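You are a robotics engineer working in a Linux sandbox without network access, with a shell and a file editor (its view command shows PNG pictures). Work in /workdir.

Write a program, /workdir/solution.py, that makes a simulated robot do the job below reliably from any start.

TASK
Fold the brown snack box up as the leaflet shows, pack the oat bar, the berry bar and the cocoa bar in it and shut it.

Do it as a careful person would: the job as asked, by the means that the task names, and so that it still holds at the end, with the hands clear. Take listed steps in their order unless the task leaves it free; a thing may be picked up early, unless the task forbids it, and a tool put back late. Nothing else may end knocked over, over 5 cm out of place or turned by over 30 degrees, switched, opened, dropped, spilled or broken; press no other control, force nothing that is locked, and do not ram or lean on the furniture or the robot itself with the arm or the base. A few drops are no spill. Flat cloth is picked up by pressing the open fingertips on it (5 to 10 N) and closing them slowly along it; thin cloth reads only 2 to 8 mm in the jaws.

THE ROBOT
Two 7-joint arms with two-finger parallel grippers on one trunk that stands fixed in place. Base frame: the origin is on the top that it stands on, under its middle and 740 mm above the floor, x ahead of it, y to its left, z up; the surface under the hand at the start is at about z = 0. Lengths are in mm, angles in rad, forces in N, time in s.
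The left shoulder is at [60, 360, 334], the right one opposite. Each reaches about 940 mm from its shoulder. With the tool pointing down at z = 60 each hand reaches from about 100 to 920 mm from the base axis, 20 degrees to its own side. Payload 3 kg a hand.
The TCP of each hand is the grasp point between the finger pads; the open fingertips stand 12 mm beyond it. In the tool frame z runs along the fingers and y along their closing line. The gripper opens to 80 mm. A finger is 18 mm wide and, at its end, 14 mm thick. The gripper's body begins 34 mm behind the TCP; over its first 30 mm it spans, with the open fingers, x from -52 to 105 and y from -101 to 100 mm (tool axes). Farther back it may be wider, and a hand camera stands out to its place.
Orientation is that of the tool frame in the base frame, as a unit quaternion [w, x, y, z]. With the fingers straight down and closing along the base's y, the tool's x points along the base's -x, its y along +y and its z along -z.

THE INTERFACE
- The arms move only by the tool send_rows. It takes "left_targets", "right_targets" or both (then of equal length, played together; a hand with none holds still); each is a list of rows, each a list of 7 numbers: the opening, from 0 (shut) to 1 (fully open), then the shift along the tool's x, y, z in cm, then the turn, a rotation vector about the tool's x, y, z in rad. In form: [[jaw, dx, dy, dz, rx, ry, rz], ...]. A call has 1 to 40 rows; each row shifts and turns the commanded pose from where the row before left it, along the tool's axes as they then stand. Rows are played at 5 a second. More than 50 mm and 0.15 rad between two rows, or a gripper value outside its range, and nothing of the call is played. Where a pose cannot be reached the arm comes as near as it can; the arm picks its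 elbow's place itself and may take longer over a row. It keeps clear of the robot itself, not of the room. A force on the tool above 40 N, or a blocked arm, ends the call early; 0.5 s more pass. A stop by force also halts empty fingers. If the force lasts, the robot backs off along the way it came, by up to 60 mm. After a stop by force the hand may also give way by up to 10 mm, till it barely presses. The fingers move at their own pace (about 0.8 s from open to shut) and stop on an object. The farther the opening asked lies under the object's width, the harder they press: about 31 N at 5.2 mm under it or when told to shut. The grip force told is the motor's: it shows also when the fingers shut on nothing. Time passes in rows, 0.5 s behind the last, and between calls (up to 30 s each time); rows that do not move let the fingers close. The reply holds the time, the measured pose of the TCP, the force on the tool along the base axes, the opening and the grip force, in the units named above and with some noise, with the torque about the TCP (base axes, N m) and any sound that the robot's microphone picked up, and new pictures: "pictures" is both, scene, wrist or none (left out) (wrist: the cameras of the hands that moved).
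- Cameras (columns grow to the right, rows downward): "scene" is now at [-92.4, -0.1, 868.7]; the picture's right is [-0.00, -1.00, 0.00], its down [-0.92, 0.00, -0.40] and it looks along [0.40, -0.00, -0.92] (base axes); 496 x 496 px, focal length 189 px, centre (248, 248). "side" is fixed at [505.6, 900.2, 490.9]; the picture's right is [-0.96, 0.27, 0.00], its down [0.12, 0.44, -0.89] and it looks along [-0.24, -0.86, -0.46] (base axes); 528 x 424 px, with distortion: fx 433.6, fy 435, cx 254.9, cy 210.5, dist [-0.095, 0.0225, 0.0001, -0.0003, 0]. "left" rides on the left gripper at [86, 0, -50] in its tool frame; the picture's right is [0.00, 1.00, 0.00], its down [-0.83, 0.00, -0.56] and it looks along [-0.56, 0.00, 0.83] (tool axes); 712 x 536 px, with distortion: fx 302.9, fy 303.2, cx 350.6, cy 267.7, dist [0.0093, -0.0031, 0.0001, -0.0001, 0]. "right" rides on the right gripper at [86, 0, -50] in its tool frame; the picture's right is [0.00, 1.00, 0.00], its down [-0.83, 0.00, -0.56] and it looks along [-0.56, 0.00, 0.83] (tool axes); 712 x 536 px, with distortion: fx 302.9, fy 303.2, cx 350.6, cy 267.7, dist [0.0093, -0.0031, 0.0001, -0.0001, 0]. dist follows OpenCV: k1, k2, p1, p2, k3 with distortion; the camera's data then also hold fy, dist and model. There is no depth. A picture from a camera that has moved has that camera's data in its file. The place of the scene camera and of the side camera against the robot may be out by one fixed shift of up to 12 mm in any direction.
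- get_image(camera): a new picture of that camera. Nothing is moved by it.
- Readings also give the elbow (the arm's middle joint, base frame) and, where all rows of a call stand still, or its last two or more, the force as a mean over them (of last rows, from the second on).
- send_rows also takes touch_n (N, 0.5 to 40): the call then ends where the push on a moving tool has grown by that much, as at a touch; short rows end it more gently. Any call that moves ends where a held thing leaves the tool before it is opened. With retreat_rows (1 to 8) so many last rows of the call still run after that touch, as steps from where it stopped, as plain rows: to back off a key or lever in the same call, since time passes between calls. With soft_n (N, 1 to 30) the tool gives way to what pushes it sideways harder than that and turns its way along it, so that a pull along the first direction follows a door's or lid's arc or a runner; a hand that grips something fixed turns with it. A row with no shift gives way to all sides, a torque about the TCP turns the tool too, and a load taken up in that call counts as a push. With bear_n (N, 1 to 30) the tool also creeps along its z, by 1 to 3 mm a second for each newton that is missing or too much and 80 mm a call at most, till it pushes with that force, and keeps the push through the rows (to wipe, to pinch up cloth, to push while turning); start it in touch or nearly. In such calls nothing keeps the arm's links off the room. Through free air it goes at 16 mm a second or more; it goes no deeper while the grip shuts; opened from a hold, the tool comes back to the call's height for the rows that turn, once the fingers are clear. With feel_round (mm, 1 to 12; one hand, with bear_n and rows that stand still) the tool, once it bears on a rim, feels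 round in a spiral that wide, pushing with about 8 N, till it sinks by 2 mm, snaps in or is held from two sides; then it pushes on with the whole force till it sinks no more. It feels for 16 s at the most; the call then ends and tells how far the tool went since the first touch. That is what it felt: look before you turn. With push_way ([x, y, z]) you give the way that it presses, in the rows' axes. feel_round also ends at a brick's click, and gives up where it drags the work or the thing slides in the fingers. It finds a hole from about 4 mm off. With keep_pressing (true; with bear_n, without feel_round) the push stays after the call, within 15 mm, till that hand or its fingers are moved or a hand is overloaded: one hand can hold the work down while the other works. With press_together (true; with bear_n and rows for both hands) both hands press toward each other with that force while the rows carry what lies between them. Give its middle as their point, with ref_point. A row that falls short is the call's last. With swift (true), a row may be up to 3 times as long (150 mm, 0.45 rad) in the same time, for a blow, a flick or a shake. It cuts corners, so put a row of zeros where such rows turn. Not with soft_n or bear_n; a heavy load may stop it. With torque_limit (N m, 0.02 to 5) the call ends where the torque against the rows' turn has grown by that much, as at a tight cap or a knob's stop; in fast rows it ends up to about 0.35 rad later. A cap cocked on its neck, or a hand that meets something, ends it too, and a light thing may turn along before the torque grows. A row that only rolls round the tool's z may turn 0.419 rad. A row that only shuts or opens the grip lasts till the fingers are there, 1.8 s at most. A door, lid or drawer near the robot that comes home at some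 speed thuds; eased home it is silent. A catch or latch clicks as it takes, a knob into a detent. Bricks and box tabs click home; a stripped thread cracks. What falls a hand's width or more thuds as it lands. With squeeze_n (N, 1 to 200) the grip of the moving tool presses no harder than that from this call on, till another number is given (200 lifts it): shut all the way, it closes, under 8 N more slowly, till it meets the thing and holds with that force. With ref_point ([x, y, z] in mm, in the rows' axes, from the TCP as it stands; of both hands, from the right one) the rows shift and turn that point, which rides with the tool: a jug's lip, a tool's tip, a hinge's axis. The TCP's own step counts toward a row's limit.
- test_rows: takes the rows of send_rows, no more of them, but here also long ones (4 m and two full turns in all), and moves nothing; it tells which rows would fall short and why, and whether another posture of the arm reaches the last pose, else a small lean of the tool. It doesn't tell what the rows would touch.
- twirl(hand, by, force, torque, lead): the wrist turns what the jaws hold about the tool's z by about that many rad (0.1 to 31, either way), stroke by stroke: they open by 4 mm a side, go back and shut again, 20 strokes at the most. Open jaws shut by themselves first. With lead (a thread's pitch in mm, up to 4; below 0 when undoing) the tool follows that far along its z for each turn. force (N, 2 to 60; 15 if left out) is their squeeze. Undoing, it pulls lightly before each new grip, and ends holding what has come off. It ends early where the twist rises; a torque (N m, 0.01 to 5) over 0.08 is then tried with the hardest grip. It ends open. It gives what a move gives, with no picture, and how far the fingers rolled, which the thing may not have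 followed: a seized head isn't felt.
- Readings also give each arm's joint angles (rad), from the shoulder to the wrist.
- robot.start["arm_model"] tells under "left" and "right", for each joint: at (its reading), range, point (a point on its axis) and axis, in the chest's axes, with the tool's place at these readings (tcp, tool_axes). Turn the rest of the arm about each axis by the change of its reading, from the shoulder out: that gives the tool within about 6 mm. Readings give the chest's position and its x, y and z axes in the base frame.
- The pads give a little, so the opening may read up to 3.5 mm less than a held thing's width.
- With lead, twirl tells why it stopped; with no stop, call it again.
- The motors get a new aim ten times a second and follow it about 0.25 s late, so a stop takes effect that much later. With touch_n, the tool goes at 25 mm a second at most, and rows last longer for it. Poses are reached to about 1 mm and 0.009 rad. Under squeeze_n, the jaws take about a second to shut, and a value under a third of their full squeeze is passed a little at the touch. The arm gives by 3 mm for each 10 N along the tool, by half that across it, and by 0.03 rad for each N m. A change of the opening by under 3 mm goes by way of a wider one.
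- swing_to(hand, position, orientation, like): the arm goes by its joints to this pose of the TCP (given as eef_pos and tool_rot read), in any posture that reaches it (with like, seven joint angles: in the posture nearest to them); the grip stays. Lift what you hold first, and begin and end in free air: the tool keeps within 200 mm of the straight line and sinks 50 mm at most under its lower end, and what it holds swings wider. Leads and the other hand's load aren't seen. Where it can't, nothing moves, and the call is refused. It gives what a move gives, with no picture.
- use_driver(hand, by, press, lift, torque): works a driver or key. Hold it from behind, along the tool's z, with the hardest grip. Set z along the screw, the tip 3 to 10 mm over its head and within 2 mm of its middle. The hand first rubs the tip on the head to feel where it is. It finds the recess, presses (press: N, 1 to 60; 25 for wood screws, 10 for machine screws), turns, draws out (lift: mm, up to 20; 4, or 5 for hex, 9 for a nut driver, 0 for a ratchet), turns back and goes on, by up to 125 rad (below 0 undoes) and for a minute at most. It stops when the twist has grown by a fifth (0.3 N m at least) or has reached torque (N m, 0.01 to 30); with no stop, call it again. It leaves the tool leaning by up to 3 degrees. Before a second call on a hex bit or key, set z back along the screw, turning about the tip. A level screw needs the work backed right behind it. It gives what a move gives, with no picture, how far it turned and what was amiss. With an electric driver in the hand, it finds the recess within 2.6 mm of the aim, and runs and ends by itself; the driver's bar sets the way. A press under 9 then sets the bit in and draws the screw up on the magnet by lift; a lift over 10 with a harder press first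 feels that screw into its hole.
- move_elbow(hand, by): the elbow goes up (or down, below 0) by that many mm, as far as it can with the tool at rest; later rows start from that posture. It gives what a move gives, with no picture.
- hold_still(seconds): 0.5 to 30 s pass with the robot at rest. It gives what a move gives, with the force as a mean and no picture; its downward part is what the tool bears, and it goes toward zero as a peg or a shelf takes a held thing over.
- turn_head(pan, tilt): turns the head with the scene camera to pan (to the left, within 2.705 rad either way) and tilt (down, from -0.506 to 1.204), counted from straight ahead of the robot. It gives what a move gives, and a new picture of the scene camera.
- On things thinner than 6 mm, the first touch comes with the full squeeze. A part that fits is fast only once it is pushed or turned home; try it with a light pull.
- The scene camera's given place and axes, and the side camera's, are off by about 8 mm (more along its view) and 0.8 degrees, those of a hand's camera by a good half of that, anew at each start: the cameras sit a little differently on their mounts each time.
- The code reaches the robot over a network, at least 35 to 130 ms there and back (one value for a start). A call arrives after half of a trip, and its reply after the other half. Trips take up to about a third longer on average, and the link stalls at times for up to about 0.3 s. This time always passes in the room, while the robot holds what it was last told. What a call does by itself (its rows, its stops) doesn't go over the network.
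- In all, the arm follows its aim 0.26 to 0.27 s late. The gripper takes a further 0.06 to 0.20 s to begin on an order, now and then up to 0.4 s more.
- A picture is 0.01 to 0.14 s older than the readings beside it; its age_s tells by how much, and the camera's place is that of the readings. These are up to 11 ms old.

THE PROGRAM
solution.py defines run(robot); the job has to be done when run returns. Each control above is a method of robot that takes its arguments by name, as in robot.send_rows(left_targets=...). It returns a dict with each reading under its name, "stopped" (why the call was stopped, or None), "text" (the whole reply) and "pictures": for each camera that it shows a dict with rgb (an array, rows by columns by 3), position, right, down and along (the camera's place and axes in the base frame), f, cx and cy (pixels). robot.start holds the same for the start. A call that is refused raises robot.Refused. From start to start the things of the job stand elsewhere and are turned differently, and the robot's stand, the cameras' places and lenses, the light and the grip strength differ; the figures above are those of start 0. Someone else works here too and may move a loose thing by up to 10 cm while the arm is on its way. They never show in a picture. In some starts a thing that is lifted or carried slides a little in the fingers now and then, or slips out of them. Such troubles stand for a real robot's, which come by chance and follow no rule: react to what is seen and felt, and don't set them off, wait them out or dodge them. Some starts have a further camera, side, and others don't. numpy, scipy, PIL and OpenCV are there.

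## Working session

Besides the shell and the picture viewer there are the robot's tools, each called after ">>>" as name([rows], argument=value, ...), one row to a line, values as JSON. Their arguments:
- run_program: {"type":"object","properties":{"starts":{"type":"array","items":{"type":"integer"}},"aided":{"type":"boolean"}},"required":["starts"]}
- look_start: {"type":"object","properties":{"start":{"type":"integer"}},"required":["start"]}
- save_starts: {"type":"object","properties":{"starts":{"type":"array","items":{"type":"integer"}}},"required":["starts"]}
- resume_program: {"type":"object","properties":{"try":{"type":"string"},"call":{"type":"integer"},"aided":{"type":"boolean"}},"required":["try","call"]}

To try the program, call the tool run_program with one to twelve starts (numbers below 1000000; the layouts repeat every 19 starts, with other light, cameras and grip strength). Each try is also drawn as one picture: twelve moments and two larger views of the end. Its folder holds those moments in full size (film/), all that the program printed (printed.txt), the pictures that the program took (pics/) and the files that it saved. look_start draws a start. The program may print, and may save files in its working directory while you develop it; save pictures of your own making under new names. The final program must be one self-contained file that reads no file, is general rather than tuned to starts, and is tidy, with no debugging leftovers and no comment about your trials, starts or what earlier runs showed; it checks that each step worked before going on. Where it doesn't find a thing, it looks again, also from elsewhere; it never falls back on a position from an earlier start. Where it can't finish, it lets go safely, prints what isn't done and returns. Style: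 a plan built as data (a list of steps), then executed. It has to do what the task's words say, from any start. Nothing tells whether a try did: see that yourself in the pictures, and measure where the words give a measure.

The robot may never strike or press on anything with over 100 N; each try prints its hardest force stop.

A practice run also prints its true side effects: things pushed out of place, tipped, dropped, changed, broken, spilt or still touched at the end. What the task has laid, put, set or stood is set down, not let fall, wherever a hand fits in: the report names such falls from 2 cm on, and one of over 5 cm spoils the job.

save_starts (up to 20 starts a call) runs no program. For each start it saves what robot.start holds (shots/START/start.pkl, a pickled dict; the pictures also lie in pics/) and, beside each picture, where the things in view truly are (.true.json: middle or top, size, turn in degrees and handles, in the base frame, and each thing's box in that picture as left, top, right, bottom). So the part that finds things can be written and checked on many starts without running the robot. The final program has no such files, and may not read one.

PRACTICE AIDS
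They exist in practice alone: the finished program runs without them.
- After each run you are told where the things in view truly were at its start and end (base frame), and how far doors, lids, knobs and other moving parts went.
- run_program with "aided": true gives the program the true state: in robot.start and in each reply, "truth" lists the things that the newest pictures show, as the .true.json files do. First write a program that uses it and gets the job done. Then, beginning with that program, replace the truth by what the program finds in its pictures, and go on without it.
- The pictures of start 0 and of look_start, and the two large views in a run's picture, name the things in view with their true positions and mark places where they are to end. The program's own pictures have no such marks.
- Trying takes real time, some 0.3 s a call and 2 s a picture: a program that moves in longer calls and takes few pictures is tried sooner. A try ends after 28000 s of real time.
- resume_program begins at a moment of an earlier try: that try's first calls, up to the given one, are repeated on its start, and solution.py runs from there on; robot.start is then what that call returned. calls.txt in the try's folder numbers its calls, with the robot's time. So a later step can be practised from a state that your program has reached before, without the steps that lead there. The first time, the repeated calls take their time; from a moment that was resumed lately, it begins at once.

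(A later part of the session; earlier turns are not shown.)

```bash
cd /workdir && sed -n 1,340p job.py
```

```text
# ---------------------------------------------------------------- the job

ATTEMPTS = 5
LEAFLET_ASIDE = 512         # the leaflet stands this far out while the box is folded
WORK_AREA = [(0, -425), (425, -425), (425, 345), (0, 345)]
SURVEY = [(330, 440), (400, -450), (230, 0), (200, 520), (200, -520), (480, 250), (480, -250), (200, 250), (200, -250)]
BAR_IGNORES = ('box', 'ahead')
IN_TRAY = {'oat': (-62, -62), 'berry': (0, -25), 'cocoa': (38, 38)}     # v where a bar is set down and where it ends


class Job:
    def __init__(self, robot):
        self.room = Room()
        self.arms = Arms(robot, self.room)
        self.eyes = Eyes(self.arms)
        self.places, self.leaflet_home, self.first_views, self.overview = {}, None, [], (None, [])

    @property
    def box(self):
        return self.room.box

    # ---- looking

    def view(self, targets, distance=300, hands=OTHER, azimuth=None):
        """A picture of one of the targets by a hand's camera, if one can get there."""
        def effort(way):
            (p, R), (q, S) = way.poses[0], self.arms.aim[way.hand]
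            return norm(p - q) / 60 + (3 * norm(rotvec(R.T @ S)) if azimuth is None else abs(wrap(way.detail - azimuth)) / 3)

        ways = [way._replace(cost=way.cost + effort(way)) for target in targets for way in viewing_ways(target, distance, hands)]
        for _ in range(3):
            track = self.arms.choose(ways)
            if track:
                self.arms.park(OTHER[track.way.hand])
                self.arms.rise(track.way.hand)
                self.arms.grip(track.way.hand, 1.0)
                if self.arms.try_swing(track.way.hand, track.Q[0], search=True):
                    return self.eyes.take(track.way.hand)
        return []

    def viewpoints(self):
        """Pictures of the table from ever other places."""
        for hand in OTHER:
            self.arms.park(hand)
        if self.overview[0] is not self.arms.reply:
            self.overview = (self.arms.reply, self.eyes.take('scene', *OTHER))
        yield self.overview[1]
        for target in SURVEY:
            yield self.view([vec(*target, 0)], 400) + self.eyes.take('scene')

    def search(self, what, find):
        for views in self.viewpoints():
            found = find(views)
            if found is not None:
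                return found
        raise Trouble(f'the {what} is nowhere to be seen')

    def locate_bar(self, name):
        self.note(name, self.search(f'{name} bar', lambda views: self.eyes.find_thing(views, name)))

    def note(self, name, place):
        self.places[name], self.room.things[name] = place, block(place, SIZES[name])

    def confirm(self, *hands, panels=(), within=8):
        """Makes sure that the box still lies where the hands have come to, and takes its exact place."""
        def stayed(box, within):
            return box and norm(box.xy - before.xy) < within and abs(box.yaw - before.yaw) < within / 2.5

        before, views = self.box, self.eyes.take(*hands)
        box = self.eyes.fit_box(views, before, panels)
        if not stayed(box, 3.5):
            box = self.eyes.fit_box(views + self.eyes.take('scene'), before, panels)
        self.room.box = box or before
        if not stayed(box, within):
            raise Trouble('the box is not where it was')

    def recognise(self, views, panels=(), expected=None):
        return (self.eyes.fit_box(views, self.box, panels, expected, 0.9, thorough=True)
                or self.eyes.find_box(views, self.box, panels, expected))

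    def inspect(self, panels=(), expected=None):
        """Looks at the box from above and measures those creases."""
        for azimuth, distance in ((None, 300), (90, 330), (180, 380)):
            points = self.box.outline(panels or ['floor'])
            target = (points.min(0) + points.max(0) + self.box.at(0, 0, 0)) / 3 * (1, 1, 0) + 30 * Z
            views = self.view([target], distance, azimuth=azimuth) + self.eyes.take('scene')
            box = self.recognise(views, panels, expected)
            if box:
                self.room.box = box
                return
            self.right_tray(views)
        self.room.box = self.search('box', lambda views: self.recognise(views, panels, expected))

    def right_tray(self, views):
        """The open box can also rest on its lid; if it does, presses the tray down again."""
        standing = self.box
        tipped = 10 < standing.angles['back'] < 60 and self.eyes.find_box(views, lid_pressed(standing), ('floor',))
        if tipped and tipped.angles['floor'] > 10:
            self.room.box = tipped
            track = self.arms.choose(righting_ways(tipped), ('box',))
            try:
                if track:
                    hand = self.arms.begin(track)
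                    self.arms.move(hand, track.way.poses[1], touch_n=12, may_stop=True)
                    self.arms.rise(hand, 160)
            finally:
                self.room.box = standing.moved(tipped.xy, tipped.yaw)

    def find_things(self):
        for hand in OTHER:
            self.arms.rise(hand, 360)
        self.room.easel, self.first_views = self.search('leaflet', lambda views: (place := self.eyes.find_leaflet(views)) and (place, views))
        self.leaflet_home = self.room.easel
        self.room.box = self.search('box', lambda views: self.eyes.find_box(views, self.box))
        self.find_wall()

    def find_wall(self):
        self.eyes.table_end = self.search("table's end", self.eyes.find_table)
        self.room.wall = self.eyes.table_end - 32

    def calibrate(self):
        """Views of the flat blank from several sides show how the cameras really sit."""
        self.room.box = self.search('box', lambda views: self.eyes.find_box(views, self.box))
        middles = [self.box.at(u, v, 0) for u, v in ((0, -70), (60, 20), (-60, 20), (60, -160), (-60, -160))]
        corners = [self.box.at(u, v, 0) for u in (95, -95) for v in (150, -145, -300)]
        views = []
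        for hand, (targets, distance, azimuth) in product(OTHER, ((middles, 350, 0), (corners, 150, 90), (middles, 280, 180),
                                                                  (corners, 150, -90), (middles, 230, -90))):
            views += self.view([p for p in targets if p[0] > 90], distance, [hand], azimuth)
        views += next(self.viewpoints())
        box = self.eyes.calibrate(views, self.box)
        if not box:
            raise Trouble('the pictures of the blank do not agree')
        self.room.box, self.leaflet_home = box, self.eyes.find_leaflet(self.first_views) or self.leaflet_home
        self.room.easel = self.search('leaflet', self.eyes.find_leaflet)
        self.find_wall()
        battery = self.eyes.find_thing(views[-3:], 'battery')
        if battery:
            self.note('battery', battery)

    # ---- making room

    def move_leaflet(self, goal):
        arms = self.arms
        for attempt in range(3):
            self.room.easel = xy, yaw = self.search('leaflet', self.eyes.find_leaflet)
            if norm(xy - goal[0]) < 12 + 6 * attempt and abs(yaw - goal[1]) < 3 + attempt:
                return
            track = arms.choose(leaflet_ways((xy, yaw), goal), ('easel', 'ahead'))
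            if not track or attempt == 2:
                raise Trouble('the leaflet does not get to its place')
            hand, side = arms.begin(track), track.way.detail
            seen = self.eyes.find_leaflet(self.eyes.take('scene', OTHER[hand]))
            if seen is None or norm(seen[0] - xy) < 20:
                if arms.move(hand, track.way.poses[1], touch_n=4, may_stop=True):
                    arms.move(hand, (*on_leaflet(xy, yaw, side), 0.3), step=6)
                    arms.grip(hand, 0.0)
                    arms.move(hand, on_leaflet(xy, yaw, side, lift=3), on_leaflet(*goal, side, lift=3),
                              on_leaflet(*goal, side), step=8, may_stop=True)
                    arms.grip(hand, 0.8)
                    arms.shift(hand, on_leaflet(*goal, side, before=12)[0] - on_leaflet(*goal, side)[0])
                arms.shift(hand, -70 * arms.aim[hand][1][:, 2], step=20)
            arms.rise(hand, 340)

    def set_leaflet_aside(self):
        self.move_leaflet((vec(LEAFLET_ASIDE, self.leaflet_home[0][1]), 0))

    def put_leaflet_back(self):
        if self.leaflet_home:
            self.move_leaflet(self.leaflet_home)

    def make_way_for_leaflet(self):
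        """Draws the box toward the robot till the leaflet's place is free."""
        if self.leaflet_home:
            xy, yaw = self.leaflet_home
            foot = xy[0] - 96.5 - 210 * abs(sin(yaw))
            by = min(self.box.outline()[:, 0].max() + 15 - foot, self.box.xy[0] - 150)
            if by > 10 and self.box.angles['lid'] > 75:
                self.draw_back(by)
            elif by > 10:
                self.bring(self.box.moved(self.box.xy - (by, 0), self.box.yaw))

    def work_area(self):
        return cv2.convexHull(np.float32([*WORK_AREA, *self.box.outline()[:, :2]]))

    def clear_bar(self, name):
        for other in IN_TRAY:
            if other == name or other not in self.places:
                self.locate_bar(other)
        if reaches_into(self.places[name], self.work_area()):
            self.park_bar(name)
            self.locate_bar(name)
            if reaches_into(self.places[name], self.work_area()):
                raise Trouble(f'the {name} bar is still in the way')

    def picks(self, name, leans, lift):
        """Tracks to pick a bar up; outside the tray the hand keeps out from under the raised lid."""
        place, things = self.places[name], self.room.things
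        things.pop(name, None)
        if self.box.angles['back'] > 10 and np.abs(self.box.local(vec(*place[:3]))).max() > 90:
            things['lid'] = self.box.hull(('lid', 'flap', 'wing+', 'wing-'))
        tracks = self.arms.options(bar_ways([(place, 0)], leans, OTHER, lift), BAR_IGNORES)
        things.pop('lid', None)
        return tracks

    def park_bar(self, name):
        """Lays a bar on a bare piece of table beside the work, where a hand gets at it easily."""
        place, area = self.places[name], self.work_area()
        picks = self.picks(name, (0, 18, -18, 36, -30), 45)
        if not picks:
            return self.drag_bar(name)
        spots = [Place(x, y, 0, yaw) for x, y, yaw in product(range(190, 570, 30), range(-680, 640, 30), (0, 90))
                 if x < 500 or abs(y - self.room.easel[0][1]) > 420]
        spots = [(spot, norm(vec(*spot[:2]) - place[:2]) / 25) for spot in spots if not reaches_into(spot, area, 15)
                 and block_gap(footprint(spot), 0, self.room.things.values()) > 35]
        for views in self.viewpoints():
            bare = [(spot, cost) for spot, cost in spots if self.eyes.bare(views, footprint(spot, 150, 96))]
            handy = {t.way.detail[0]._replace(yaw=t.way.detail[0].yaw % 180): t.way.cost
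                     for t in self.arms.options(bar_ways(bare, (0,), OTHER, 65), BAR_IGNORES) if t.room > 12}
            if self.move_bar(name, picks, list(handy.items()), 45):
                return
        raise Trouble(f'no free place for the {name} bar')

    def drag_bar(self, name):
        """Draws a bar away from the leaflet, where a hand cannot get astride it."""
        place = self.places[name]
        track = self.arms.choose(dragging_ways(place, vec(-15, 45 * np.sign(place.y - self.room.easel[0][1]), 0)), BAR_IGNORES)
        if not track:
            raise Trouble(f'the {name} bar is out of reach')
        hand = self.arms.begin(track)
        by = vec(*self.confirm_bar(hand, name, place)[:3]) - place[:3]
        self.drag(hand, *[(p + by, R) for p, R in track.way.poses[1:]], 5)

    def confirm_bar(self, hand, name, place):
        seen = self.eyes.find_thing(self.eyes.take(hand), name)
        if seen is None or norm(vec(*seen[:2]) - place[:2]) > 30 or abs(wrap(seen.yaw - place.yaw, 180)) > 20:
            raise Trouble(f'the {name} bar is not where it was')
        return seen._replace(yaw=place.yaw + wrap(seen.yaw - place.yaw, 180))

    def move_bar(self, name, picks, goals, lift, follow=lambda hand, goal: goal):
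        """Picks a bar up and sets it down at one of the goals; returns the hand, or None if none can."""
        arms = self.arms
        puts = {(hand, lean): arms.options(bar_ways(goals, (lean,), (hand,), lift), BAR_IGNORES)[:40]
                for hand, lean in {(pick.way.hand, pick.way.detail[1]) for pick in picks}}
        pairs = [(merit(min(pick.room, put.room), pick.cost + put.cost + 4 * norm(put.Q[-1] - pick.Q[-1])), pick, put)
                 for pick in picks for put in puts[pick.way.hand, pick.way.detail[1]]]
        if not pairs:
            return None
        _, pick, put = max(pairs, key=lambda pair: pair[0])
        hand, (start, lean) = pick.way.hand, pick.way.detail
        arms.park(OTHER[hand])
        arms.begin(pick)
        start, goal = self.confirm_bar(hand, name, start), put.way.detail[0]
        arms.move(hand, on_bar(start, lean, 40))
        arms.move(hand, on_bar(start, lean), touch_n=4, may_stop=True)
        arms.grip(hand, 0.0, squeeze_n=16)
        self.room.carrier = hand
        self.check_held(hand, name)
        arms.move(hand, on_bar(start, lean, lift), step=20)
        self.check_held(hand, name)
        arms.glide(hand, put.Q[-1])
        goal = follow(hand, goal)
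        self.check_held(hand, name)
        arms.move(hand, on_bar(goal, lean, lift), on_bar(goal, lean, 24), step=20)
        arms.move(hand, on_bar(goal, lean, -1), touch_n=3, may_stop=True)
        self.set_down(hand)
        self.note(name, goal)
        return hand

    def check_held(self, hand, name):
        if self.arms.width(hand) < 12:
            raise Trouble(f'the {name} bar is not in the fingers')

    def set_down(self, hand):
        self.room.carrier = None
        self.arms.grip(hand, min(1.0, (max(self.arms.width(hand), 34) + 12) / 80), squeeze_n=200)
        self.arms.rise(hand)

    def bring(self, goal):
        """Takes the box to where both hands can work on it; with a wall to grip, that goes exactly."""
        walled, battery = self.box.angles['side+'] > 65, self.places.get('battery')
        while battery and block_gap(footprint(battery, *BATTERY[:2]) + CARD * Z, 0, goal.blocks()) < 10:
            goal = goal.moved(goal.xy - (5, 0), goal.yaw)
        for _ in range(10):
            if norm(goal.xy - self.box.xy) < 9 and abs(goal.yaw - self.box.yaw) < (2.5 if walled else 24):
                return
            (self.carry if walled else self.slide)(goal)
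        raise Trouble('the box does not get to its place')

    def reach_box(self, ways, ignore=(), within=15):
        """Has a hand ready for the best of these ways, which it returns."""
        track = self.arms.choose(ways, ignore)
        if not track:
            raise Trouble('no hand gets at the box')
        self.confirm(self.arms.begin(track), within=within)
        return track.way

    def drag(self, hand, start, end, force):
        """Presses the fingertips on a thing and slides it over the table."""
        arms = self.arms
        arms.move(hand, (start[0] + 5 * Z, start[1]))
        arms.move(hand, still=10, bear_n=force, push=-Z)
        arms.shift(hand, end[0] - start[0], step=4, bear_n=force, push=-Z, may_stop=True)
        arms.rise(hand, start[0][2] + 70)

    def slide(self, goal):
        way = self.reach_box(sliding_ways(self.box, goal), within=8)
        self.drag(way.hand, *way.poses[1:3], 10)
        self.room.box = way.detail
        self.inspect()

    def carry(self, goal):
        arms = self.arms
        way = self.reach_box([way._replace(cost=way.cost + 40 * (parts - 1), detail=(*way.detail, parts))
                              for parts in (1, 2, 4) for way in carrying_ways(self.box, stops(self.box, goal, parts)[1])])
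        hand, (*grip, parts) = way.hand, way.detail
        end = stops(self.box, goal, parts)[1]
        count = math.ceil(max(norm(end.xy - self.box.xy) / 15, abs(end.yaw - self.box.yaw) / 4, 1))
        path = [on_wall(stop, *grip) for stop in stops(self.box, end, count)]
        arms.move(hand, path[0])
        arms.grip(hand, 0.0)
        arms.move(hand, *path[1:], may_stop=True)
        self.room.box = end
        arms.grip(hand, 0.5)
        arms.rise(hand)
        self.confirm(hand, within=30)

    def draw_back(self, by):
        way = self.reach_box(hooking_ways(self.box, by), ('easel', 'box'), within=4)
        self.arms.move(way.hand, way.poses[1], touch_n=5)
        self.arms.move(way.hand, way.poses[2], step=8)
        self.arms.shift(way.hand, 6 * X)
        self.arms.rise(way.hand, 120)
        self.room.box = self.box.moved(self.box.at(-by, 0, 0), self.box.yaw)
        self.inspect()

    # ---- folding
```

```bash
cd /workdir && sed -n 340,660p job.py; cat dbg.py; cat mkdev.sh; cat sub.py; cat lv.sh
```

```text
    def plan_pair(self, workers, holders, extra=lambda worker, holder: 0, ignore=(), then=None):
        holders, box = self.room.tracks(holders, ignore), self.box
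        self.room.box = then or box
        workers, self.room.box = self.room.tracks(workers), box
        worker, holder, room = best_pair(workers, holders, extra)
        if room < LEAST_ROOM:
            raise Trouble('there is no room for both hands')
        return worker, holder

    def begin_pair(self, *ways, ignore=(), panels=()):
        worker, holder = self.plan_pair(*ways, ignore=ignore)
        self.arms.engaged.add(self.arms.begin(worker))
        self.arms.begin(holder)
        self.arms.engaged.clear()
        self.confirm(*OTHER, panels=panels)
        return worker.way, holder.way

    def hold(self, hand, pose, force=25):
        """Presses the card on the table till this hand moves again."""
        self.arms.move(hand, (pose[0] + Z * (6 + 9 * abs(pose[1][2, 0])), pose[1]), step=25)
        self.arms.move(hand, still=8, bear_n=7, push=-Z)
        self.arms.shift(hand, -Z * (force - 7) / 6)
        self.arms.move(hand, still=4, bear_n=force, push=-Z, keep_pressing=True)
        self.arms.engaged.add(hand)

    def hold_for(self, *ways, force=25, **options):
        """Holds the card down with one hand and has the other ready; returns that one's way."""
        worker, holder = self.begin_pair(*ways, **options)
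        u, v, azimuth, lean = holder.detail
        self.hold(holder.hand, tips_at(self.box, vec(u, v, CARD), down(azimuth, lean)), force)
        return worker.hand, worker.detail

    def catch(self, hand, lifter, push):
        """Rubs a panel's edge up off the table; the first pass only loosens the crease."""
        arms, length, met, loose = self.arms, lifter.edge.length, None, False
        for _ in range(6):
            arms.move(hand, lifter.pose(length + 6, 12), lifter.pose(length + 4, 5))
            arms.move(hand, still=7, bear_n=3)
            arms.move(hand, still=8, bear_n=push, push=lifter.inward)
            met = met or lifter.place(*arms.pose(hand))[0]
            rise = np.linspace(0, 0.55 * length, 8) if loose else np.linspace(0, 12 + length / 4, 7)
            outs = np.sqrt(length ** 2 - (rise + loose * length / 8) ** 2)
            p, R = arms.aim[hand]
            arms.move(hand, *[(p + lifter.inward * (outs[0] - out) + Z * z, R) for out, z in zip(outs[1:], rise[1:])],
                      bear_n=push, push=lifter.inward)
            held = -arms.force(hand) @ lifter.inward > 2
            if held and loose:
                return met
            loose = loose or held
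            arms.move(hand, lifter.pose(length + 8, lifter.place(*arms.pose(hand))[1] + 4))
        raise Trouble('the edge slips off the finger')

    def fold_over(self, hand, name, detail, top, seconds):
        """Bends a panel well past where it is to stay, since it springs back."""
        arms, edge, angle = self.arms, EDGES[name], self.box.angles[name]
        lifter, length = Lifter(self.box, edge, *detail), edge.length
        if angle > 35:
            arms.move(hand, lifter.pose(length + 6, length * sin(min(angle, 50)) - 12))
        else:
            met = self.catch(hand, lifter, 17)
            if angle < 5:
                lifter.edge = edge._replace(crease=edge.crease + np.clip(met + 2 - length, -4, 4))
        path = [lifter.folding(a) for a in (58, 65, 75, *np.linspace(90, top, 2 + int(top - 90) // 12))]
        arms.move(hand, *path, step=8)
        arms.wait(seconds)
        arms.move(hand, *path[::-1], lifter.pose(length * cos(50) + 5, length - 8), step=10)
        arms.move(hand, lifter.pose(length * cos(50) + 10, length + 45))

    def fold_side(self, name):
        hand, detail = self.hold_for(*side_ways(self.box, name))
        self.fold_over(hand, name, detail, 142, 10)

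    def fold_ear(self, name):
        start = self.box.angles[name] - 20
        hand, detail = self.hold_for(*ear_ways(self.box, name, start, 160), force=14)
        path = [peg(self.box, name, a, *detail) for a in np.linspace(start, 160, 13)]
        self.arms.move(hand, peg(self.box, name, start, *detail, 70), path[0], step=25)
        self.arms.move(hand, *path[1:], step=7)
        self.arms.wait(1)
        self.arms.move(hand, *path[:4:-2])
        self.arms.rise(hand)

    def raise_front(self):
        """Bends the front wall up and its upper creases over."""
        arms = self.arms
        hand, detail = self.hold_for(*front_ways(self.box), ignore=('box',))
        lifter, length = Lifter(self.box, EDGES['front'], *detail), EDGES['front'].length
        self.catch(hand, lifter, 12)
        arms.move(hand, *[lifter.pose(length * cos(a), length * sin(a) - 14) for a in (55, 68, 80, 88)], step=10)
        over = [lifter.pose(*inner_wall(80, top, top / 5, 35)) for top in (30, 42, 54, 66, 78)]
        arms.move(hand, *over, step=8)
        arms.wait(2)
        arms.move(hand, *over[3:0:-1], lifter.pose(10, 85), lifter.pose(35, 85), lifter.pose(45, 115), step=15)

    def roll_over(self):
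        """One finger rolls the inner wall in, the other backs the front wall; sliding down both, they set the tabs."""
        arms, chain = self.arms, ('front', 'top', 'inner')
        hand, (u, azimuth) = self.hold_for(*fork_ways(self.box), force=18, panels=chain)

        def go(*points, **options):
            arms.move(hand, *[fork(self.box, u, azimuth, *point) for point in points], **{'step': 8, **options})

        def behind(front, top, inner, off=0):
            out, z = inner_wall(front, top, inner, 36)
            return out + 14.3 + off, out + 54.3 + off, z

        front, top, inner = (self.box.angles[name] for name in chain)
        if front + top + inner > 240:
            go((-30, 15, 75), (-30, 15, 12), step=20)
        else:
            go(behind(front, top, inner, 12), step=40)
            go(behind(front, top, inner), behind((front + 83) / 2, top + 3, inner + 1),
               behind(83, min(top + 12, 66), min(inner + 4, 12)), behind(84, 72, 13), behind(85, 80, 15))
            go((-25, 33, 52), step=40, still=1)
            go((-24, 33, 39), *[(-23, outer, 38) for outer in (26, 19, 12, 5)], still=1)
            go((-26, 2, 28), (-30, 2, 18), (-30, 2, 11))
        for inside in (-23, -16, -9):
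            go((inside, 2, 11), still=2, may_stop=True)
        go((-3, -3, 11), step=40, still=4, squeeze_n=24, may_stop=True)
        if arms.width(hand) < 12:
            for jaw, rows in ((0.0, 14), (0.2, 10)):
                arms.grip(hand, jaw, squeeze_n=6, may_stop=True)
                arms.move(hand, still=rows, bear_n=24, may_stop=True)
        arms.grip(hand, 0.4, squeeze_n=200, may_stop=True)

    def raise_back(self):
        """Tips the tray over its back crease, while the lid lies on the table."""
        arms, way = self.arms, self.reach_box(tipping_ways(self.box), within=8)
        hand, path = way.hand, [tipping(self.box, *way.detail, a) for a in np.linspace(0, 90, 16)]
        arms.move(hand, path[0])
        arms.grip(hand, 0.0)
        arms.move(hand, *path[1:])
        arms.wait(10)
        arms.move(hand, *path[-2:0:-1])
        arms.move(hand, path[0], touch_n=6, may_stop=True)
        arms.grip(hand, 0.5)

    def fold_on_lid(self, name, top, seconds):
        arms, standing = self.arms, self.box
        worker, holder = self.plan_pair(*lid_part_ways(standing, name), ignore=('box',), then=lid_pressed(standing))
        arms.park(worker.way.hand)
        other = arms.begin(holder)
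        self.confirm(other, within=10)
        arms.move(other, *holder.way.poses[1:-1], step=20)
        self.hold(other, holder.way.poses[-1])
        self.room.box = lid_pressed(self.box)
        try:
            hand = arms.begin(worker)
            self.confirm(*OTHER, within=15)
            self.fold_over(hand, name, worker.way.detail, top, seconds)
            arms.park(hand)
            arms.release(other)
            arms.move(other, *holder.way.poses[-2::-1], step=20)
        finally:
            self.room.box = self.box.folded({part: standing.angles[part] for part in ('floor', 'back', 'lid')})

    # ---- packing and shutting

    def misplaced(self, name):
        corners = self.box.local(footprint(self.places[name]))
        return np.abs(corners[:, 0]).max() > 76 or not -92 < corners[:, 1].min() < corners[:, 1].max() < IN_TRAY[name][1] + 27

    def pack(self, name):
        def follow_box(hand, goal):
            before = self.box
            self.room.box = self.recognise(self.eyes.take(hand, 'scene')) or before
            return Place(*self.box.at(0, first, CARD), goal.yaw + self.box.yaw - before.yaw)

        arms, (first, last) = self.arms, IN_TRAY[name]
        self.locate_bar(name)
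        if self.misplaced(name):
            goals = [(Place(*self.box.at(0, first, CARD), self.box.yaw), 0)]
            behind_lid = self.box.local(vec(*self.places[name][:3]))[1] < -90
            lift = self.box.outline()[:, 2].max() + 15 if behind_lid else 65
            hand = self.move_bar(name, self.picks(name, (0,), lift), goals, lift, follow_box)
            if not hand:
                self.park_bar(name)
                raise Trouble(f'the {name} bar is hard to reach')
            if last != first:
                R = arms.aim[hand][1]
                arms.grip(hand, 0.0)
                arms.move(hand, *[(self.box.at(0, first + 44, z), R) for z in (85, 45)])
                arms.move(hand, (self.box.at(0, first + 44, 24), R), touch_n=4)
                arms.move(hand, (self.box.at(0, last + 32, 24), R), step=5)
                arms.move(hand, *[(self.box.at(0, last + 38, z), R) for z in (24, 85)])
        views = self.view([self.box.at(0, 0, 20)])
        self.room.box = self.recognise(views) or self.box
        place = self.eyes.find_thing(views, name) if views else None
        if place is not None:
            self.note(name, place)
        if place is None or self.misplaced(name):
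            raise Trouble(f'the {name} bar does not lie in its place in the box')

    def shut(self):
        """The right hand swings the lid over, the left one stops the box and tucks the flap in."""
        arms, path = self.arms, lid_path(self.box)
        pusher_way, tucker_way = self.begin_pair(*shutting_ways(self.box))
        u = tucker_way.detail

        def push(*path, step):
            arms.move('right', *[pusher(self.box, *pusher_way.detail, *at) for at in path], step=step)

        arms.move('left', tucker(self.box, u, 125, 45, 30), tucker(self.box, u, 93.5, 40, 30), step=20)
        push(path[1], step=40)
        push(*path[2:], step=12)
        arms.move('left', tucker(self.box, u, 140, 45, 30), tucker(self.box, u, 140, 125))
        push([149], [155], step=6)
        standing, self.room.box = self.box, self.box.folded({'back': 90, 'lid': 62})
        try:
            self.confirm(*OTHER, panels=('lid', 'flap'), within=20)
        finally:
            self.room.box = self.box.folded({part: standing.angles[part] for part in SHUT})
        flap = self.box.angles['flap']
        push([156], step=3)
        arms.move('left', on_flap(self.box, u, 156, flap, 25, 50), on_flap(self.box, u, 156, flap, 10))
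        arms.move('left', *[on_flap(self.box, u, 156, a) for a in np.linspace(flap, 104, 7)], step=5)
        for total in (159, 162, 165, 168):
            push([total], step=3)
            arms.move('left', on_flap(self.box, u, total, 105), step=5)
        push([171], step=3)
        arms.shift('left', self.box.R @ vec(0, 15, 6), step=8)
        push([175], [180], step=3)
        arms.rise('left', 120)
        arms.wait(2)
        arms.shift('right', self.box.R @ vec(0, -30, 110))

    # ---- carrying the plan out

    def let_go(self):
        arms = self.arms
        if self.room.carrier:
            if arms.width(self.room.carrier) > 12:
                arms.shift(self.room.carrier, Z * (15 - arms.aim[self.room.carrier][0][2]), touch_n=3, may_stop=True)
            self.set_down(self.room.carrier)
        for hand in sorted(OTHER, key=lambda hand: hand in arms.engaged):
            if arms.jaw[hand] == 0 and arms.width(hand) > 1:
                arms.grip(hand, 0.5, may_stop=True)
            arms.rise(hand)

    def holds(self, step):
        """Whether the creases stand within the step's ranges, and its tabs have been heard to click."""
        if self.arms.clicks < 2 * bool(step.latched):
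            self.inspect((*step.result, *step.latched))
            return False
        expected = {name: (low + high) / 2 for name, (low, high) in step.result.items()}
        self.inspect(tuple(expected), {**expected, **step.latched})
        return all(low <= self.box.angles[name] <= high for name, (low, high) in step.result.items())

    def carry_out(self, step):
        """Tries a step till it has worked; returns why not if it does not."""
        self.room.barred.clear()
        for _ in range(ATTEMPTS):
            reason = None
            try:
                if step.station:
                    self.bring(self.box.moved(step.station[:2], step.station[2]))
                step.action(self, *step.arguments)
            except (Trouble, self.arms.robot.Refused) as trouble:
                reason = str(trouble)
            try:
                self.let_go()
                if step.result:
                    reason = None if self.holds(step) else reason or 'the card does not stay folded'
                elif reason and step.station:
                    self.inspect()
            except (Trouble, self.arms.robot.Refused) as trouble:
                reason = str(trouble)
            if not reason:
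                return None
        return reason

    def withdraw(self):
        for hand in OTHER:
            self.arms.park(hand)


# words, action and its arguments, where the box lies for it (x, y, yaw), the range for each crease afterwards,
# the creases that the two tabs then hold
Step = namedtuple('Step', 'words action arguments station result latched', defaults=((), None, None, {}))
SHUT = {'back': (80, 98), 'lid': (85, 100)}

PLAN = [
    Step('find the box and the leaflet', Job.find_things),
    Step('set the leaflet aside', Job.set_leaflet_aside),
    Step('calibrate the cameras', Job.calibrate),
    *[Step(f'take the {name} bar out of the way', Job.clear_bar, (name,)) for name in IN_TRAY],
    Step('fold the first side wall up', Job.fold_side, ('side+',), (212, -40, -12), {'side+': (72, 96)}),
    Step('fold the second side wall up', Job.fold_side, ('side-',), (212, -30, -90), {'side-': (72, 96)}),
    *[Step('fold an ear in', Job.fold_ear, (name,), station, {name: (74, 118)})
      for name, station in (('front ear-', (212, -30, -90)), ('front ear+', (212, -30, -90)),
                            ('back ear+', (255, -40, 0)), ('back ear-', (255, -40, 0)))],
    Step('fold the front wall up', Job.raise_front, (), (285, -60, 0), {'front': (26, 75), 'top': (8, 65), 'inner': (-12, 32)}),
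    Step('roll the front wall over till its tabs click', Job.roll_over, (), (285, -60, 0),
         {'front': (78, 100)}, {'top': 87, 'inner': 92}),
    Step('fold the back wall up', Job.raise_back, (), (292, 20, 0), {'back': (24, 50)}),
    Step('fold the flap', Job.fold_on_lid, ('flap', 108, 2), (285, 238, 0), {'flap': (42, 80)}),
    Step('fold the first wing', Job.fold_on_lid, ('wing+', 160, 10), (225, 190, 0), {'wing+': (85, 105)}),
    Step('fold the second wing', Job.fold_on_lid, ('wing-', 160, 10), (300, 232, 0), {'wing-': (85, 105)}),
    *[Step(f'pack the {name} bar', Job.pack, (name,), (316, 33, 0)) for name in IN_TRAY],
    Step('shut the lid', Job.shut, (), (316, 33, 0), SHUT)]

TIDYING = [
    Step("move the box out of the leaflet's place", Job.make_way_for_leaflet),
    Step('put the leaflet back', Job.put_leaflet_back),
    Step('take the hands away', Job.withdraw)]


def run(robot):
    job = Job(robot)
    for steps in (PLAN, TIDYING):
        for k, step in enumerate(steps):
            reason = job.carry_out(step)
            if reason:
                print(f'Could not {step.words}: {reason}. Not done:', '; '.join(later.words for later in steps[k:]))
                break

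import time,pickle,os,functools
np.set_printoptions(suppress=True,precision=1,linewidth=200)
NAMES={'left side':'side+','right side':'side-','left front ear':'front ear+','right front ear':'front ear-','left back ear':'back ear+','right back ear':'back ear-','front wall':'front','wall top':'top','inner wall':'inner','back wall':'back','lid':'lid','lid flap':'flap','left lid wing':'wing+','right lid wing':'wing-'}
LOG=open('log.txt','w'); REC=open('looks.pkl','wb'); T0=time.time(); STATE={'n':0,'clock':0,'step':'','truth':None}
def log(*a): print(f"{STATE['n']:4d} {STATE['clock']:6.1f}",*a,file=LOG,flush=True)
def short(b): return f"({b.xy[0]:.1f},{b.xy[1]:.1f},{b.yaw:.1f}) "+' '.join(f"{n.replace('front ear','fe').replace('back ear','be')}={a:.0f}" for n,a in b.angles.items() if abs(a)>1.5)
class Truth:
    def __init__(s): s.box=Box(); s.easel=None; s.bars={}; s.things={}; s.seen=set()
    def note(s,truth):
        piv=[]; box=s.box=s.box.folded({}); tilt=0; s.seen=set()
        for t in truth or []:
            n=t['name'].replace('brown snack box','').strip(); s.seen.add(NAMES.get(n,n))
            if n=='leaflet': s.easel=(np.array(t['centre'][:2]),t['yaw']+90)
            if n=='': box.yaw=(t['yaw']+360)%360-180; tilt=t['tilt']; box.angles['floor']=tilt; box.xy=np.array(t['centre'][:2])+91.5*(1-cos(tilt))*box.R[:2,1]; piv.append((vec(0,0,0),t['centre']))
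            if n in NAMES: box.angles[NAMES[n]]=t['now']
            if n.endswith(' bar'): s.bars[n[:-4]]=(Place(*t['centre'][:2],max(0,t['foot_top_z'][0]),t['yaw']),t['tilt'])
            if n=='battery pack' and t['centre'][0]<600: s.things[n]=(rot(Z,t['yaw']),vec(*t['centre']),vec(*t['size'])/2); s.bars['battery']=(Place(*t['centre'][:2],0,t['yaw']+90),0)
        if piv and tilt<1:
            T=Box(angles=box.angles).placements()
            for t in truth:
                n=NAMES.get(t['name'].replace('brown snack box','').strip())
                if n in ('side+','side-','front','back','lid','flap','top','inner') and (n in ('side+','side-','front','back') or abs(t['pivot'][2])<3):
                    R,o=T[n]; piv.append((o+R@vec(*PANELS[n][1],1.5),t['pivot']))
            if len(piv)>3:
                a=np.array([p[0][:2] for p in piv]); b=np.array([p[1][:2] for p in piv]); za=(a-a.mean(0))@[1,1j]; zb=(b-b.mean(0))@[1,1j]
                yaw=np.degrees(np.angle((zb*za.conj()).sum()))
                if abs(yaw-box.yaw)<0.7: box.yaw=yaw; box.xy=b.mean(0)-rot(Z,yaw)[:2,:2]@a.mean(0)
TRUTH=Truth()
def plain(x):
    if isinstance(x,Box): return {'xy':x.xy,'yaw':x.yaw,'angles':dict(x.angles)}
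    if isinstance(x,Place): return tuple(x)
    return x
class Loud:
    def __init__(s,r): s.r=r; s.start=r.start; s.Refused=r.Refused; s.job=None; s.shots=0; TRUTH.note(r.start.get('truth'))
    def __getattr__(s,n):
        def f(**k):
            STATE['n']+=1
            try: r=getattr(s.r,n)(**k)
            except s.r.Refused as e: STATE['n']-=1; log('  REFUSED',n,str(e)[:200]); raise
            STATE['clock']=r.get('clock',STATE['clock'])
            if n=='get_image':
                TRUTH.note(r.get('truth')); p=dict(r['pictures'][k['camera']]); p['rgb']=cv2.imencode('.png',p['rgb'])[1]; s.shots+=1
                r['pictures'][k['camera']]['id']=s.shots
                pickle.dump(('shot',s.shots,k['camera'],p,{a:b for a,b in {**s.job.arms.reply,**r}.items() if a not in('pictures','text','arm_model')}),REC); REC.flush()
                return r
            h=k.get('hand') or ('left' if 'left_targets' in k else 'right' if 'right_targets' in k else None)
            extra=[l[:220] for l in r['text'].split('\n') if l.strip() and not l.startswith(('left_','right_','left joints','right joints','clock','chest','head','stops so far','hardest')) and 'changed by as much' not in l]
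            if h:
                b=s.job.box; log('    ',n[:5],h[0],b.local(vec(*r[h+'_eef_pos'])),'F',vec(*r[h+'_contact_force'])@b.R,'w',r[h+'_width'],*[f'{a}={v}' for a,v in k.items() if a in('bear_n','touch_n','squeeze_n')],*([f"| hold {vec(*r[OTHER[h]+'_contact_force'])@b.R} dq {np.abs(np.array(r[OTHER[h]+'_joint angles'])-s.job.arms.joints(OTHER[h])).max():.3f}"] if OTHER[h] in s.job.arms.engaged else []),*extra)
                q={x:vec(*r[x+'_joint angles'])[None] for x in OTHER}; P,g=s.job.room.gaps(h,q[h],r[h+'_width']/80,False); g['apart']=arms_apart(P,spheres(OTHER[h],q[OTHER[h]],r[OTHER[h]+'_width']/80)[0])
                g={a:round(v[0]) for a,v in g.items() if v[0]<6 and a in('joints','mast','itself','wall','easel','apart') and not(a=='easel' and 'leaf' in STATE['step'])}
                if g or 'leant' in r['text']: log('     TIGHT',g,q[h][0].round(2).tolist())
            if n=='swing_to' and np.abs(np.array(r[h+'_joint angles'])-k['like']).max()>0.15: log('     swing off',(np.array(r[h+'_joint angles'])-k['like']).round(2).tolist())
            return r
        return f
def why(room,t):
    g=room.gaps(t.way.hand,t.Q,t.way.jaw,False)[1]; g['box']=g['box'][:2]
    if isinstance(t.way.detail,Box): return t.way.hand[0]+f' at {room.box.local(t.way.poses[1][0])} to '+short(t.way.detail)
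    return t.way.hand[0]+str(np.round(np.hstack([np.ravel(d) for d in (t.way.detail if isinstance(t.way.detail,tuple) else [t.way.detail or 0])])).astype(int).tolist()).replace(' ','')+''.join(f' {k[:2]}{v.min():.0f}' for k,v in g.items() if v.min()<22)
class TrueEyes:
    def __init__(s,arms): s.arms=arms
    def take(s,*cams):
        out=[]
        for c in cams:
            r=s.arms.robot.get_image(camera=c); out.append({'id':r['pictures'][c].get('id'),'camera':c,'seen':set(TRUTH.seen)})
        return out
    def has(s,views,n): return any(n in v['seen'] for v in views)
    def find_leaflet(s,views): return TRUTH.easel if s.has(views,'leaflet') else None
    def fit_box(s,views,box,panels=(),expected=None): return TRUTH.box.folded({}) if views else None
    find_box=fit_box
    def calibrate(s,views,box): return True
    def find_bar(s,views,name): return TRUTH.bars[name][0] if s.has(views,name+' bar') or name=='battery' else None
    def find_wall(s,views): return TRUTH.things['battery pack'][1][1]-962
    def bare(s,views,P): w=TRUTH.things['battery pack'][1][1]-975; return block_gap(P,0,TRUTH.things.values())>5 and w+25<P[:,1].min() and P[:,1].max()<w+1285
def recorded(E):
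    for name in ('find_leaflet','fit_box','find_box','calibrate','find_thing','find_table'):
        def wrapped(s,views,*a,_f=getattr(E,name),_n=name,**kw):
            t=time.time(); s.debug=None; out=_f(s,views,*a,**kw); _n={'find_thing':'find_bar','find_table':'find_wall'}.get(_n,_n); ids=[v['id'] if isinstance(v,dict) else v.picture.get('id') for v in views]
            pickle.dump(('call',_n,ids,[plain(x) for x in a],plain(out),{'box':plain(TRUTH.box),'easel':TRUTH.easel,'bars':{n:(tuple(p),t) for n,(p,t) in TRUTH.bars.items()}},STATE['step'],STATE['n']),REC); REC.flush()
            T=TRUTH.box; e=''
            if isinstance(out,Box): e=f"err {T.local(np.r_[out.xy,0])[:2]} {out.yaw-T.yaw:.1f} "+' '.join(f'{n}{out.angles[n]-T.angles[n]:+.0f}' for n in PANELS if abs(out.angles[n]-T.angles[n])>5)
            elif _n=='find_bar' and out and a[0] in TRUTH.bars: p=TRUTH.bars[a[0]][0]; e=f"err {(vec(*out[:3])-p[:3])@rot(Z,p.yaw)} {wrap(out.yaw-p.yaw,180):.1f}"
            elif _n=='find_leaflet' and out and TRUTH.easel: e=f"err {out[0]-TRUTH.easel[0]} {out[1]-TRUTH.easel[1]:.1f}"
            elif out is None: e='true '+short(T) if 'box' in _n else ''
            log('  ',_n,ids,a[0] if _n=='find_bar' else '',short(out) if isinstance(out,Box) else np.array(out) if isinstance(out,Place) else out,e,np.round(s.debug[:2]) if 'box' in _n and s.debug else '',f'{time.time()-t:.1f}s')
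            if _n=='calibrate': pickle.dump(s.mounts,open('mounts.pkl','wb')); log('     ',s.mounts)
            return out
        setattr(E,name,wrapped)
    return E
def watch():
    begin,carry_out=Arms.begin,Job.carry_out
    def b(s,t): log('   begin',round(t.room),why(s.room,t)); return begin(s,t)
    Arms.begin=b
    init=Trouble.__init__
    def ti(s,m): log('!! TROUBLE',m); print(f"   ! {STATE['n']} {STATE['step']}: {m[:110]}"); init(s,m)
    Trouble.__init__=ti
    def c(s,step):
        k=(PLAN+TIDYING).index(step); STATE['step']=f"{k} {step.action.__name__}{''.join(' '+str(a) for a in step.arguments[:1])}"
        pickle.dump({'box':plain(s.box),'true':plain(TRUTH.box),'easel':s.room.easel,'home':s.leaflet_home,'wall':s.room.wall,'things':TRUTH.things,'bars':{n:tuple(p) for n,p in s.places.items()},'offsets':(s.eyes.mounts,s.eyes.slack,s.eyes.table,s.eyes.table_end),'clicks':s.arms.clicks,'n':STATE['n'],'clock':STATE['clock']},open(f'state{k}.pkl','wb'))
        log('== STEP',STATE['step'],f'real {time.time()-T0:.0f} cpu {time.process_time():.0f}'); return carry_out(s,step)
    Job.carry_out=c
def dev_run(robot,eyes=None,first=0,last=99,state=None):
    global Eyes
    Eyes=recorded(eyes or TrueEyes); watch(); loud=Loud(robot); job=loud.job=Job(loud)
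    if state:
        s=pickle.load(open(state,'rb')); job.room.box=Box(**s['box']); TRUTH.box=Box(**s['true']); job.room.easel=s['easel']; job.leaflet_home=s['home']; STATE['n']=s['n']; job.room.wall=s['wall']; TRUTH.things=s['things']
        for n,p in s['bars'].items(): job.note(n,Place(*p))
        e=job.eyes; e.mounts,e.slack,e.table,e.table_end=s['offsets']; e.offsets=dict(e.mounts); job.arms.clicks=s['clicks']
    for k,step in enumerate(PLAN+TIDYING):
        if first<=k<=last:
            reason=job.carry_out(step)
            if reason: print('FAILED',k,step.words,reason); break
    log('== END'); print('end',STATE['n'],round(STATE['clock']),'s; real',round(time.time()-T0),'cpu',round(time.process_time()),short(job.box))
    return job
def trace(*words):
    mv=Arms.move
    def move(s,hand,*p,**k):
        r=mv(s,hand,*p,**k)
        if any(w in STATE['step'] for w in words) and p and hand not in s.engaged and (s.engaged or 'shut' in STATE['step']): s.robot.get_image(camera=hand); log('        ',short(TRUTH.box))
        return r
    Arms.move=move
EYES=eyes.py sh mk.sh <<E
def run(robot): dev_run(robot, Eyes)
E
python -c "import solution" && rm -f log.txt looks.pkl; python -m pyflakes solution.py 2>/dev/null | head; date
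def sub(f,a,b):
    s=open(f).read(); assert s.count(a)==1,(f,a,s.count(a)); open(f,'w').write(s.replace(a,b))
def cut(f,a,b,new):
    s=open(f).read(); i=s.index(a); j=s.index(b,i); open(f,'w').write(s[:i]+new+s[j:])
# lv.sh RUN FROM TO : compact log between call numbers
awk -v a=$2 -v b=$3 '$1>=a && $1<=b' runs/$1/log.txt | grep -v "swing off" | sed -E 's/side\+=[0-9]+ side-=[0-9]+ //; s/stopped in row/STOP/; s/\(the readings.*//; s/the force on the tool//; s/send_ //; s/ +/ /g; s/front ear/fe/g; s/back ear/be/g' | cut -c1-${4:-200}
```

```bash
cd /workdir && ls runs | tail -15; grep -n "TROUBLE" runs/102_*/log.txt | cut -c1-220
```

```text
100_start26
100_start38
101_start60
101_start62
102_start57
102_start58
102_start59
102_start61
102_start63
102_start64
102_start65
102_start66
102_start73
102_start74
103_start57
runs/102_start57/log.txt:145: 153  276.0 !! TROUBLE the right hand was stopped: stopped in row 1 (left hand): the force on the tool passed its limit at 40 N (the readings are from after the stop); the commanded pose is n
runs/102_start57/log.txt:173: 180  326.5 !! TROUBLE the right hand was stopped: stopped in row 9 (left hand): the force on the tool passed its limit at 40 N (the readings are from after the stop); the commanded pose is n
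runs/102_start57/log.txt:724: 719 1345.3 !! TROUBLE the box is not where it was
runs/102_start58/log.txt:540: 522 1039.5 !! TROUBLE the oat bar is hard to reach
runs/102_start58/log.txt:554: 537 1063.9 !! TROUBLE the oat bar is not in the fingers
runs/102_start58/log.txt:633: 615 1186.7 !! TROUBLE the cocoa bar is hard to reach
runs/102_start59/log.txt:479: 459  868.6 !! TROUBLE the right hand was stopped: stopped in row 7 (left hand): the force on the tool passed its limit at 40 N (the readings are from after the stop); the commanded pose is n
runs/102_start59/log.txt:574: 550 1053.0 !! TROUBLE the oat bar is not in the fingers
runs/102_start59/log.txt:589: 566 1078.6 !! TROUBLE the oat bar is not in the fingers
runs/102_start59/log.txt:591: 567 1079.6 !! TROUBLE the right hand was stopped: stopped in row 1 (right hand): the force on the tool passed its limit at 40 N (the readings are from after the stop); the commanded pose is 
runs/102_start59/log.txt:602: 578 1096.1 !! TROUBLE the oat bar is not in the fingers
runs/102_start59/log.txt:617: 594 1121.0 !! TROUBLE the oat bar is not in the fingers
runs/102_start59/log.txt:632: 610 1147.0 !! TROUBLE the oat bar is not in the fingers
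runs/102_start63/log.txt:110: 127  219.3 !! TROUBLE no free place for the berry bar
runs/102_start63/log.txt:129: 165  279.7 !! TROUBLE no free place for the berry bar
runs/102_start63/log.txt:148: 203  341.2 !! TROUBLE no free place for the berry bar
runs/102_start63/log.txt:167: 241  401.3 !! TROUBLE no free place for the berry bar
runs/102_start63/log.txt:186: 279  462.5 !! TROUBLE no free place for the berry bar
runs/102_start64/log.txt:154: 141  290.0 !! TROUBLE the right hand was stopped: stopped in row 8 (left hand): the force on the tool passed its limit at 40 N (the readings are from after the stop); the commanded pose is n
runs/102_start64/log.txt:699: 670 1288.3 !! TROUBLE the box is not where it was
runs/102_start65/log.txt:438: 417  785.0 !! TROUBLE the right hand was stopped: stopped in row 8 (left hand): the force on the tool passed its limit at 40 N (the readings are from after the stop); the commanded pose is n
runs/102_start65/log.txt:563: 540 1015.2 !! TROUBLE the berry bar is hard to reach
runs/102_start65/log.txt:663: 639 1174.5 !! TROUBLE the box is not where it was
runs/102_start65/log.txt:668: 642 1180.5 !! TROUBLE the left hand was stopped: stopped in row 2 (left hand): the force on the tool changed by as much as was asked; the commanded pose now lies on the row's line, as far al
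runs/102_start65/log.txt:674: 646 1186.0 !! TROUBLE the left hand was stopped: stopped in row 2 (left hand): the force on the tool changed by as much as was asked; the commanded pose now lies on the row's line, as far al
runs/102_start65/log.txt:680: 650 1191.4 !! TROUBLE the left hand was stopped: stopped in row 2 (left hand): the force on the tool changed by as much as was asked; the commanded pose now lies on the row's line, as far al
runs/102_start65/log.txt:686: 654 1196.9 !! TROUBLE the left hand was stopped: stopped in row 2 (left hand): the force on the tool changed by as much as was asked; the commanded pose now lies on the row's line, as far al
runs/102_start66/log.txt:63:  56  118.0 !! TROUBLE the berry bar is not where it was
runs/102_start66/log.txt:69:  62  134.3 !! TROUBLE the berry bar is not where it was
runs/102_start66/log.txt:75:  68  150.6 !! TROUBLE the berry bar is not where it was
runs/102_start66/log.txt:81:  74  166.7 !! TROUBLE the berry bar is not where it was
runs/102_start66/log.txt:87:  80  183.0 !! TROUBLE the berry bar is not where it was
runs/102_start73/log.txt:583: 559 1126.1 !! TROUBLE the berry bar is not where it was
runs/102_start73/log.txt:601: 578 1161.9 !! TROUBLE the berry bar is hard to reach
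runs/102_start73/log.txt:697: 674 1323.1 !! TROUBLE the box is not where it was
runs/102_start74/log.txt:128: 134  249.1 !! TROUBLE the left hand was stopped: out of reach
runs/102_start74/log.txt:142: 144  272.4 !! TROUBLE the left hand was stopped: out of reach
runs/102_start74/log.txt:156: 154  296.0 !! TROUBLE the left hand was stopped: out of reach
runs/102_start74/log.txt:170: 164  319.4 !! TROUBLE the left hand was stopped: out of reach
runs/102_start74/log.txt:184: 174  342.4 !! TROUBLE the left hand was stopped: out of reach
```

```bash
cd /workdir && tail -30 solution.py; tail -20 runs/103_start57/log.txt | cut -c1-200
```

```text
        s=pickle.load(open(state,'rb')); job.room.box=Box(**s['box']); TRUTH.box=Box(**s['true']); job.room.easel=s['easel']; job.leaflet_home=s['home']; STATE['n']=s['n']; job.room.wall=s['wall']; TRUTH.things=s['things']
        for n,p in s['bars'].items(): job.note(n,Place(*p))
        e=job.eyes; e.mounts,e.slack,e.table,e.table_end=s['offsets']; e.offsets=dict(e.mounts); job.arms.clicks=s['clicks']
    for k,step in enumerate(PLAN+TIDYING):
        if first<=k<=last:
            reason=job.carry_out(step)
            if reason: print('FAILED',k,step.words,reason); break
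    log('== END'); print('end',STATE['n'],round(STATE['clock']),'s; real',round(time.time()-T0),'cpu',round(time.process_time()),short(job.box))
    return job
def trace(*words):
    mv=Arms.move
    def move(s,hand,*p,**k):
        r=mv(s,hand,*p,**k)
        if any(w in STATE['step'] for w in words) and p and hand not in s.engaged and (s.engaged or 'shut' in STATE['step']): s.robot.get_image(camera=hand); log('        ',short(TRUTH.box))
        return r
    Arms.move=move
def run(robot):
    def hold(self,hand,pose,force=25):
        a=self.arms; H0(self,hand,pose,force)
        for k in range(12):
            a.wait(0.5+k*0.1); log('keep',a.force(hand),a.pose(hand)[0])
        for k in range(10):
            a.move(OTHER[hand],still=1); log('keep',a.force(hand),a.pose(hand)[0],a.joints(hand).round(3).tolist())
        p,R=a.pose(hand); a.aim[hand]=(p,R); a.shift(hand,10*Z); a.move(hand,still=8,bear_n=7,push=-Z); log('aim',a.aim[hand][0],a.pose(hand)[0],a.force(hand))
        for k in range(3):
            a.shift(hand,-Z*(force-a.force(hand)[2])/4); log('plain',a.force(hand),a.pose(hand)[0],a.aim[hand][0])
        for k in range(4):
            a.wait(5); log('plain',a.force(hand),a.pose(hand)[0])
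    H0=Job.hold; Job.hold=hold
    dev_run(robot, Eyes,6,6,'/workdir/runs/102_start57/state6.pkl')
 175  312.1      send_ r [146.7  -1.2  17.2] F [ 0.5 -1.1 -0.9] w 0.1 | hold [ 0.8  0.6 23.4] dq 0.000
 176  314.1      send_ r [146.7  -1.1  13.5] F [-0.1 -0.5  3. ] w 0.1 bear_n=3 | hold [ 0.9  0.9 25.8] dq 0.000
 177  316.4      send_ r [138.9  -1.5  13.4] F [15.1 -4.   0.4] w 0.1 bear_n=17 | hold [-4.4  1.7 25.1] dq 0.005
 178  318.2      send_ r [131.5  -1.   37.2] F [10.  -1.9  0. ] w 0.1 bear_n=17 | hold [-7.6  3.7 25.1] dq 0.003
 179  319.1      send_ r [149.7  -2.4  40.3] F [-0.1 -0.4  0.2] w 0.1 | hold [-8.   2.7 24.7] dq 0.002
 180  320.1      send_ r [147.9   0.2  18.5] F [ 0.   0.  -0.7] w 0.1 | hold [-5.7  1.4 24.4] dq 0.002
 181  322.1      send_ r [148.    1.3  13.4] F [-0.7 -0.8  2.3] w 0.1 bear_n=3 | hold [-6.5  1.5 24.8] dq 0.000
 182  324.4      send_ r [137.7   0.6  13.5] F [16.3 -3.2  3.5] w 0.1 bear_n=17 | hold [-6.2  2.5 24.4] dq 0.002
 183  326.4      send_ r [126.    0.9  40. ] F [10.3 -3.3  2. ] w 0.1 bear_n=17 | hold [-7.4  2.  24.3] dq 0.002
 184  329.5      send_ r [62.  -0.8 41.7] F [ 2.  -1.2 11.2] w 0.1 | hold [-5.8  1.5 25.3] dq 0.002
 186  343.1      send_ r [128.5  -1.9  52.9] F [-0.4  0.   0.4] w 0.1 | hold [-6.7  2.6 24.3] dq 0.002
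 187  344.2      send_ r [133.4  -2.6 105.2] F [ 0.3  0.9 -0.3] w 0.1 | hold [-6.   2.6 25.2] dq 0.002
 188  345.0      send_ l [-63.5  61.7  17.1] F [-1.7  0.7  0.6] w 80.3
 189  346.1      send_ l [-64.   62.7  85.3] F [-0.6 -0.6  0. ] w 80.3
 190  349.5      swing r [ 175.  -310.4  369.5] F [ 0.1 -0.2  0.2] w 0.1
 191  353.4      swing l [-32.2 575.7 380.4] F [ 0.1  0.5 -0.6] w 80.3
 192  355.0      send_ r [ 175.2 -310.1  369.8] F [-0.6  0.3 -0.1] w 79.8
 193  357.3      swing r [131.2  10.1 249.4] F [ 0.  -0.6 -1. ] w 79.8
 195  357.3    fit_box [9, 10]  (210.3,-41.9,-10.6) side+=82 err [1.3 0.4] 0.0  [162. 160.] 0.8s
 195  357.3 == END
```

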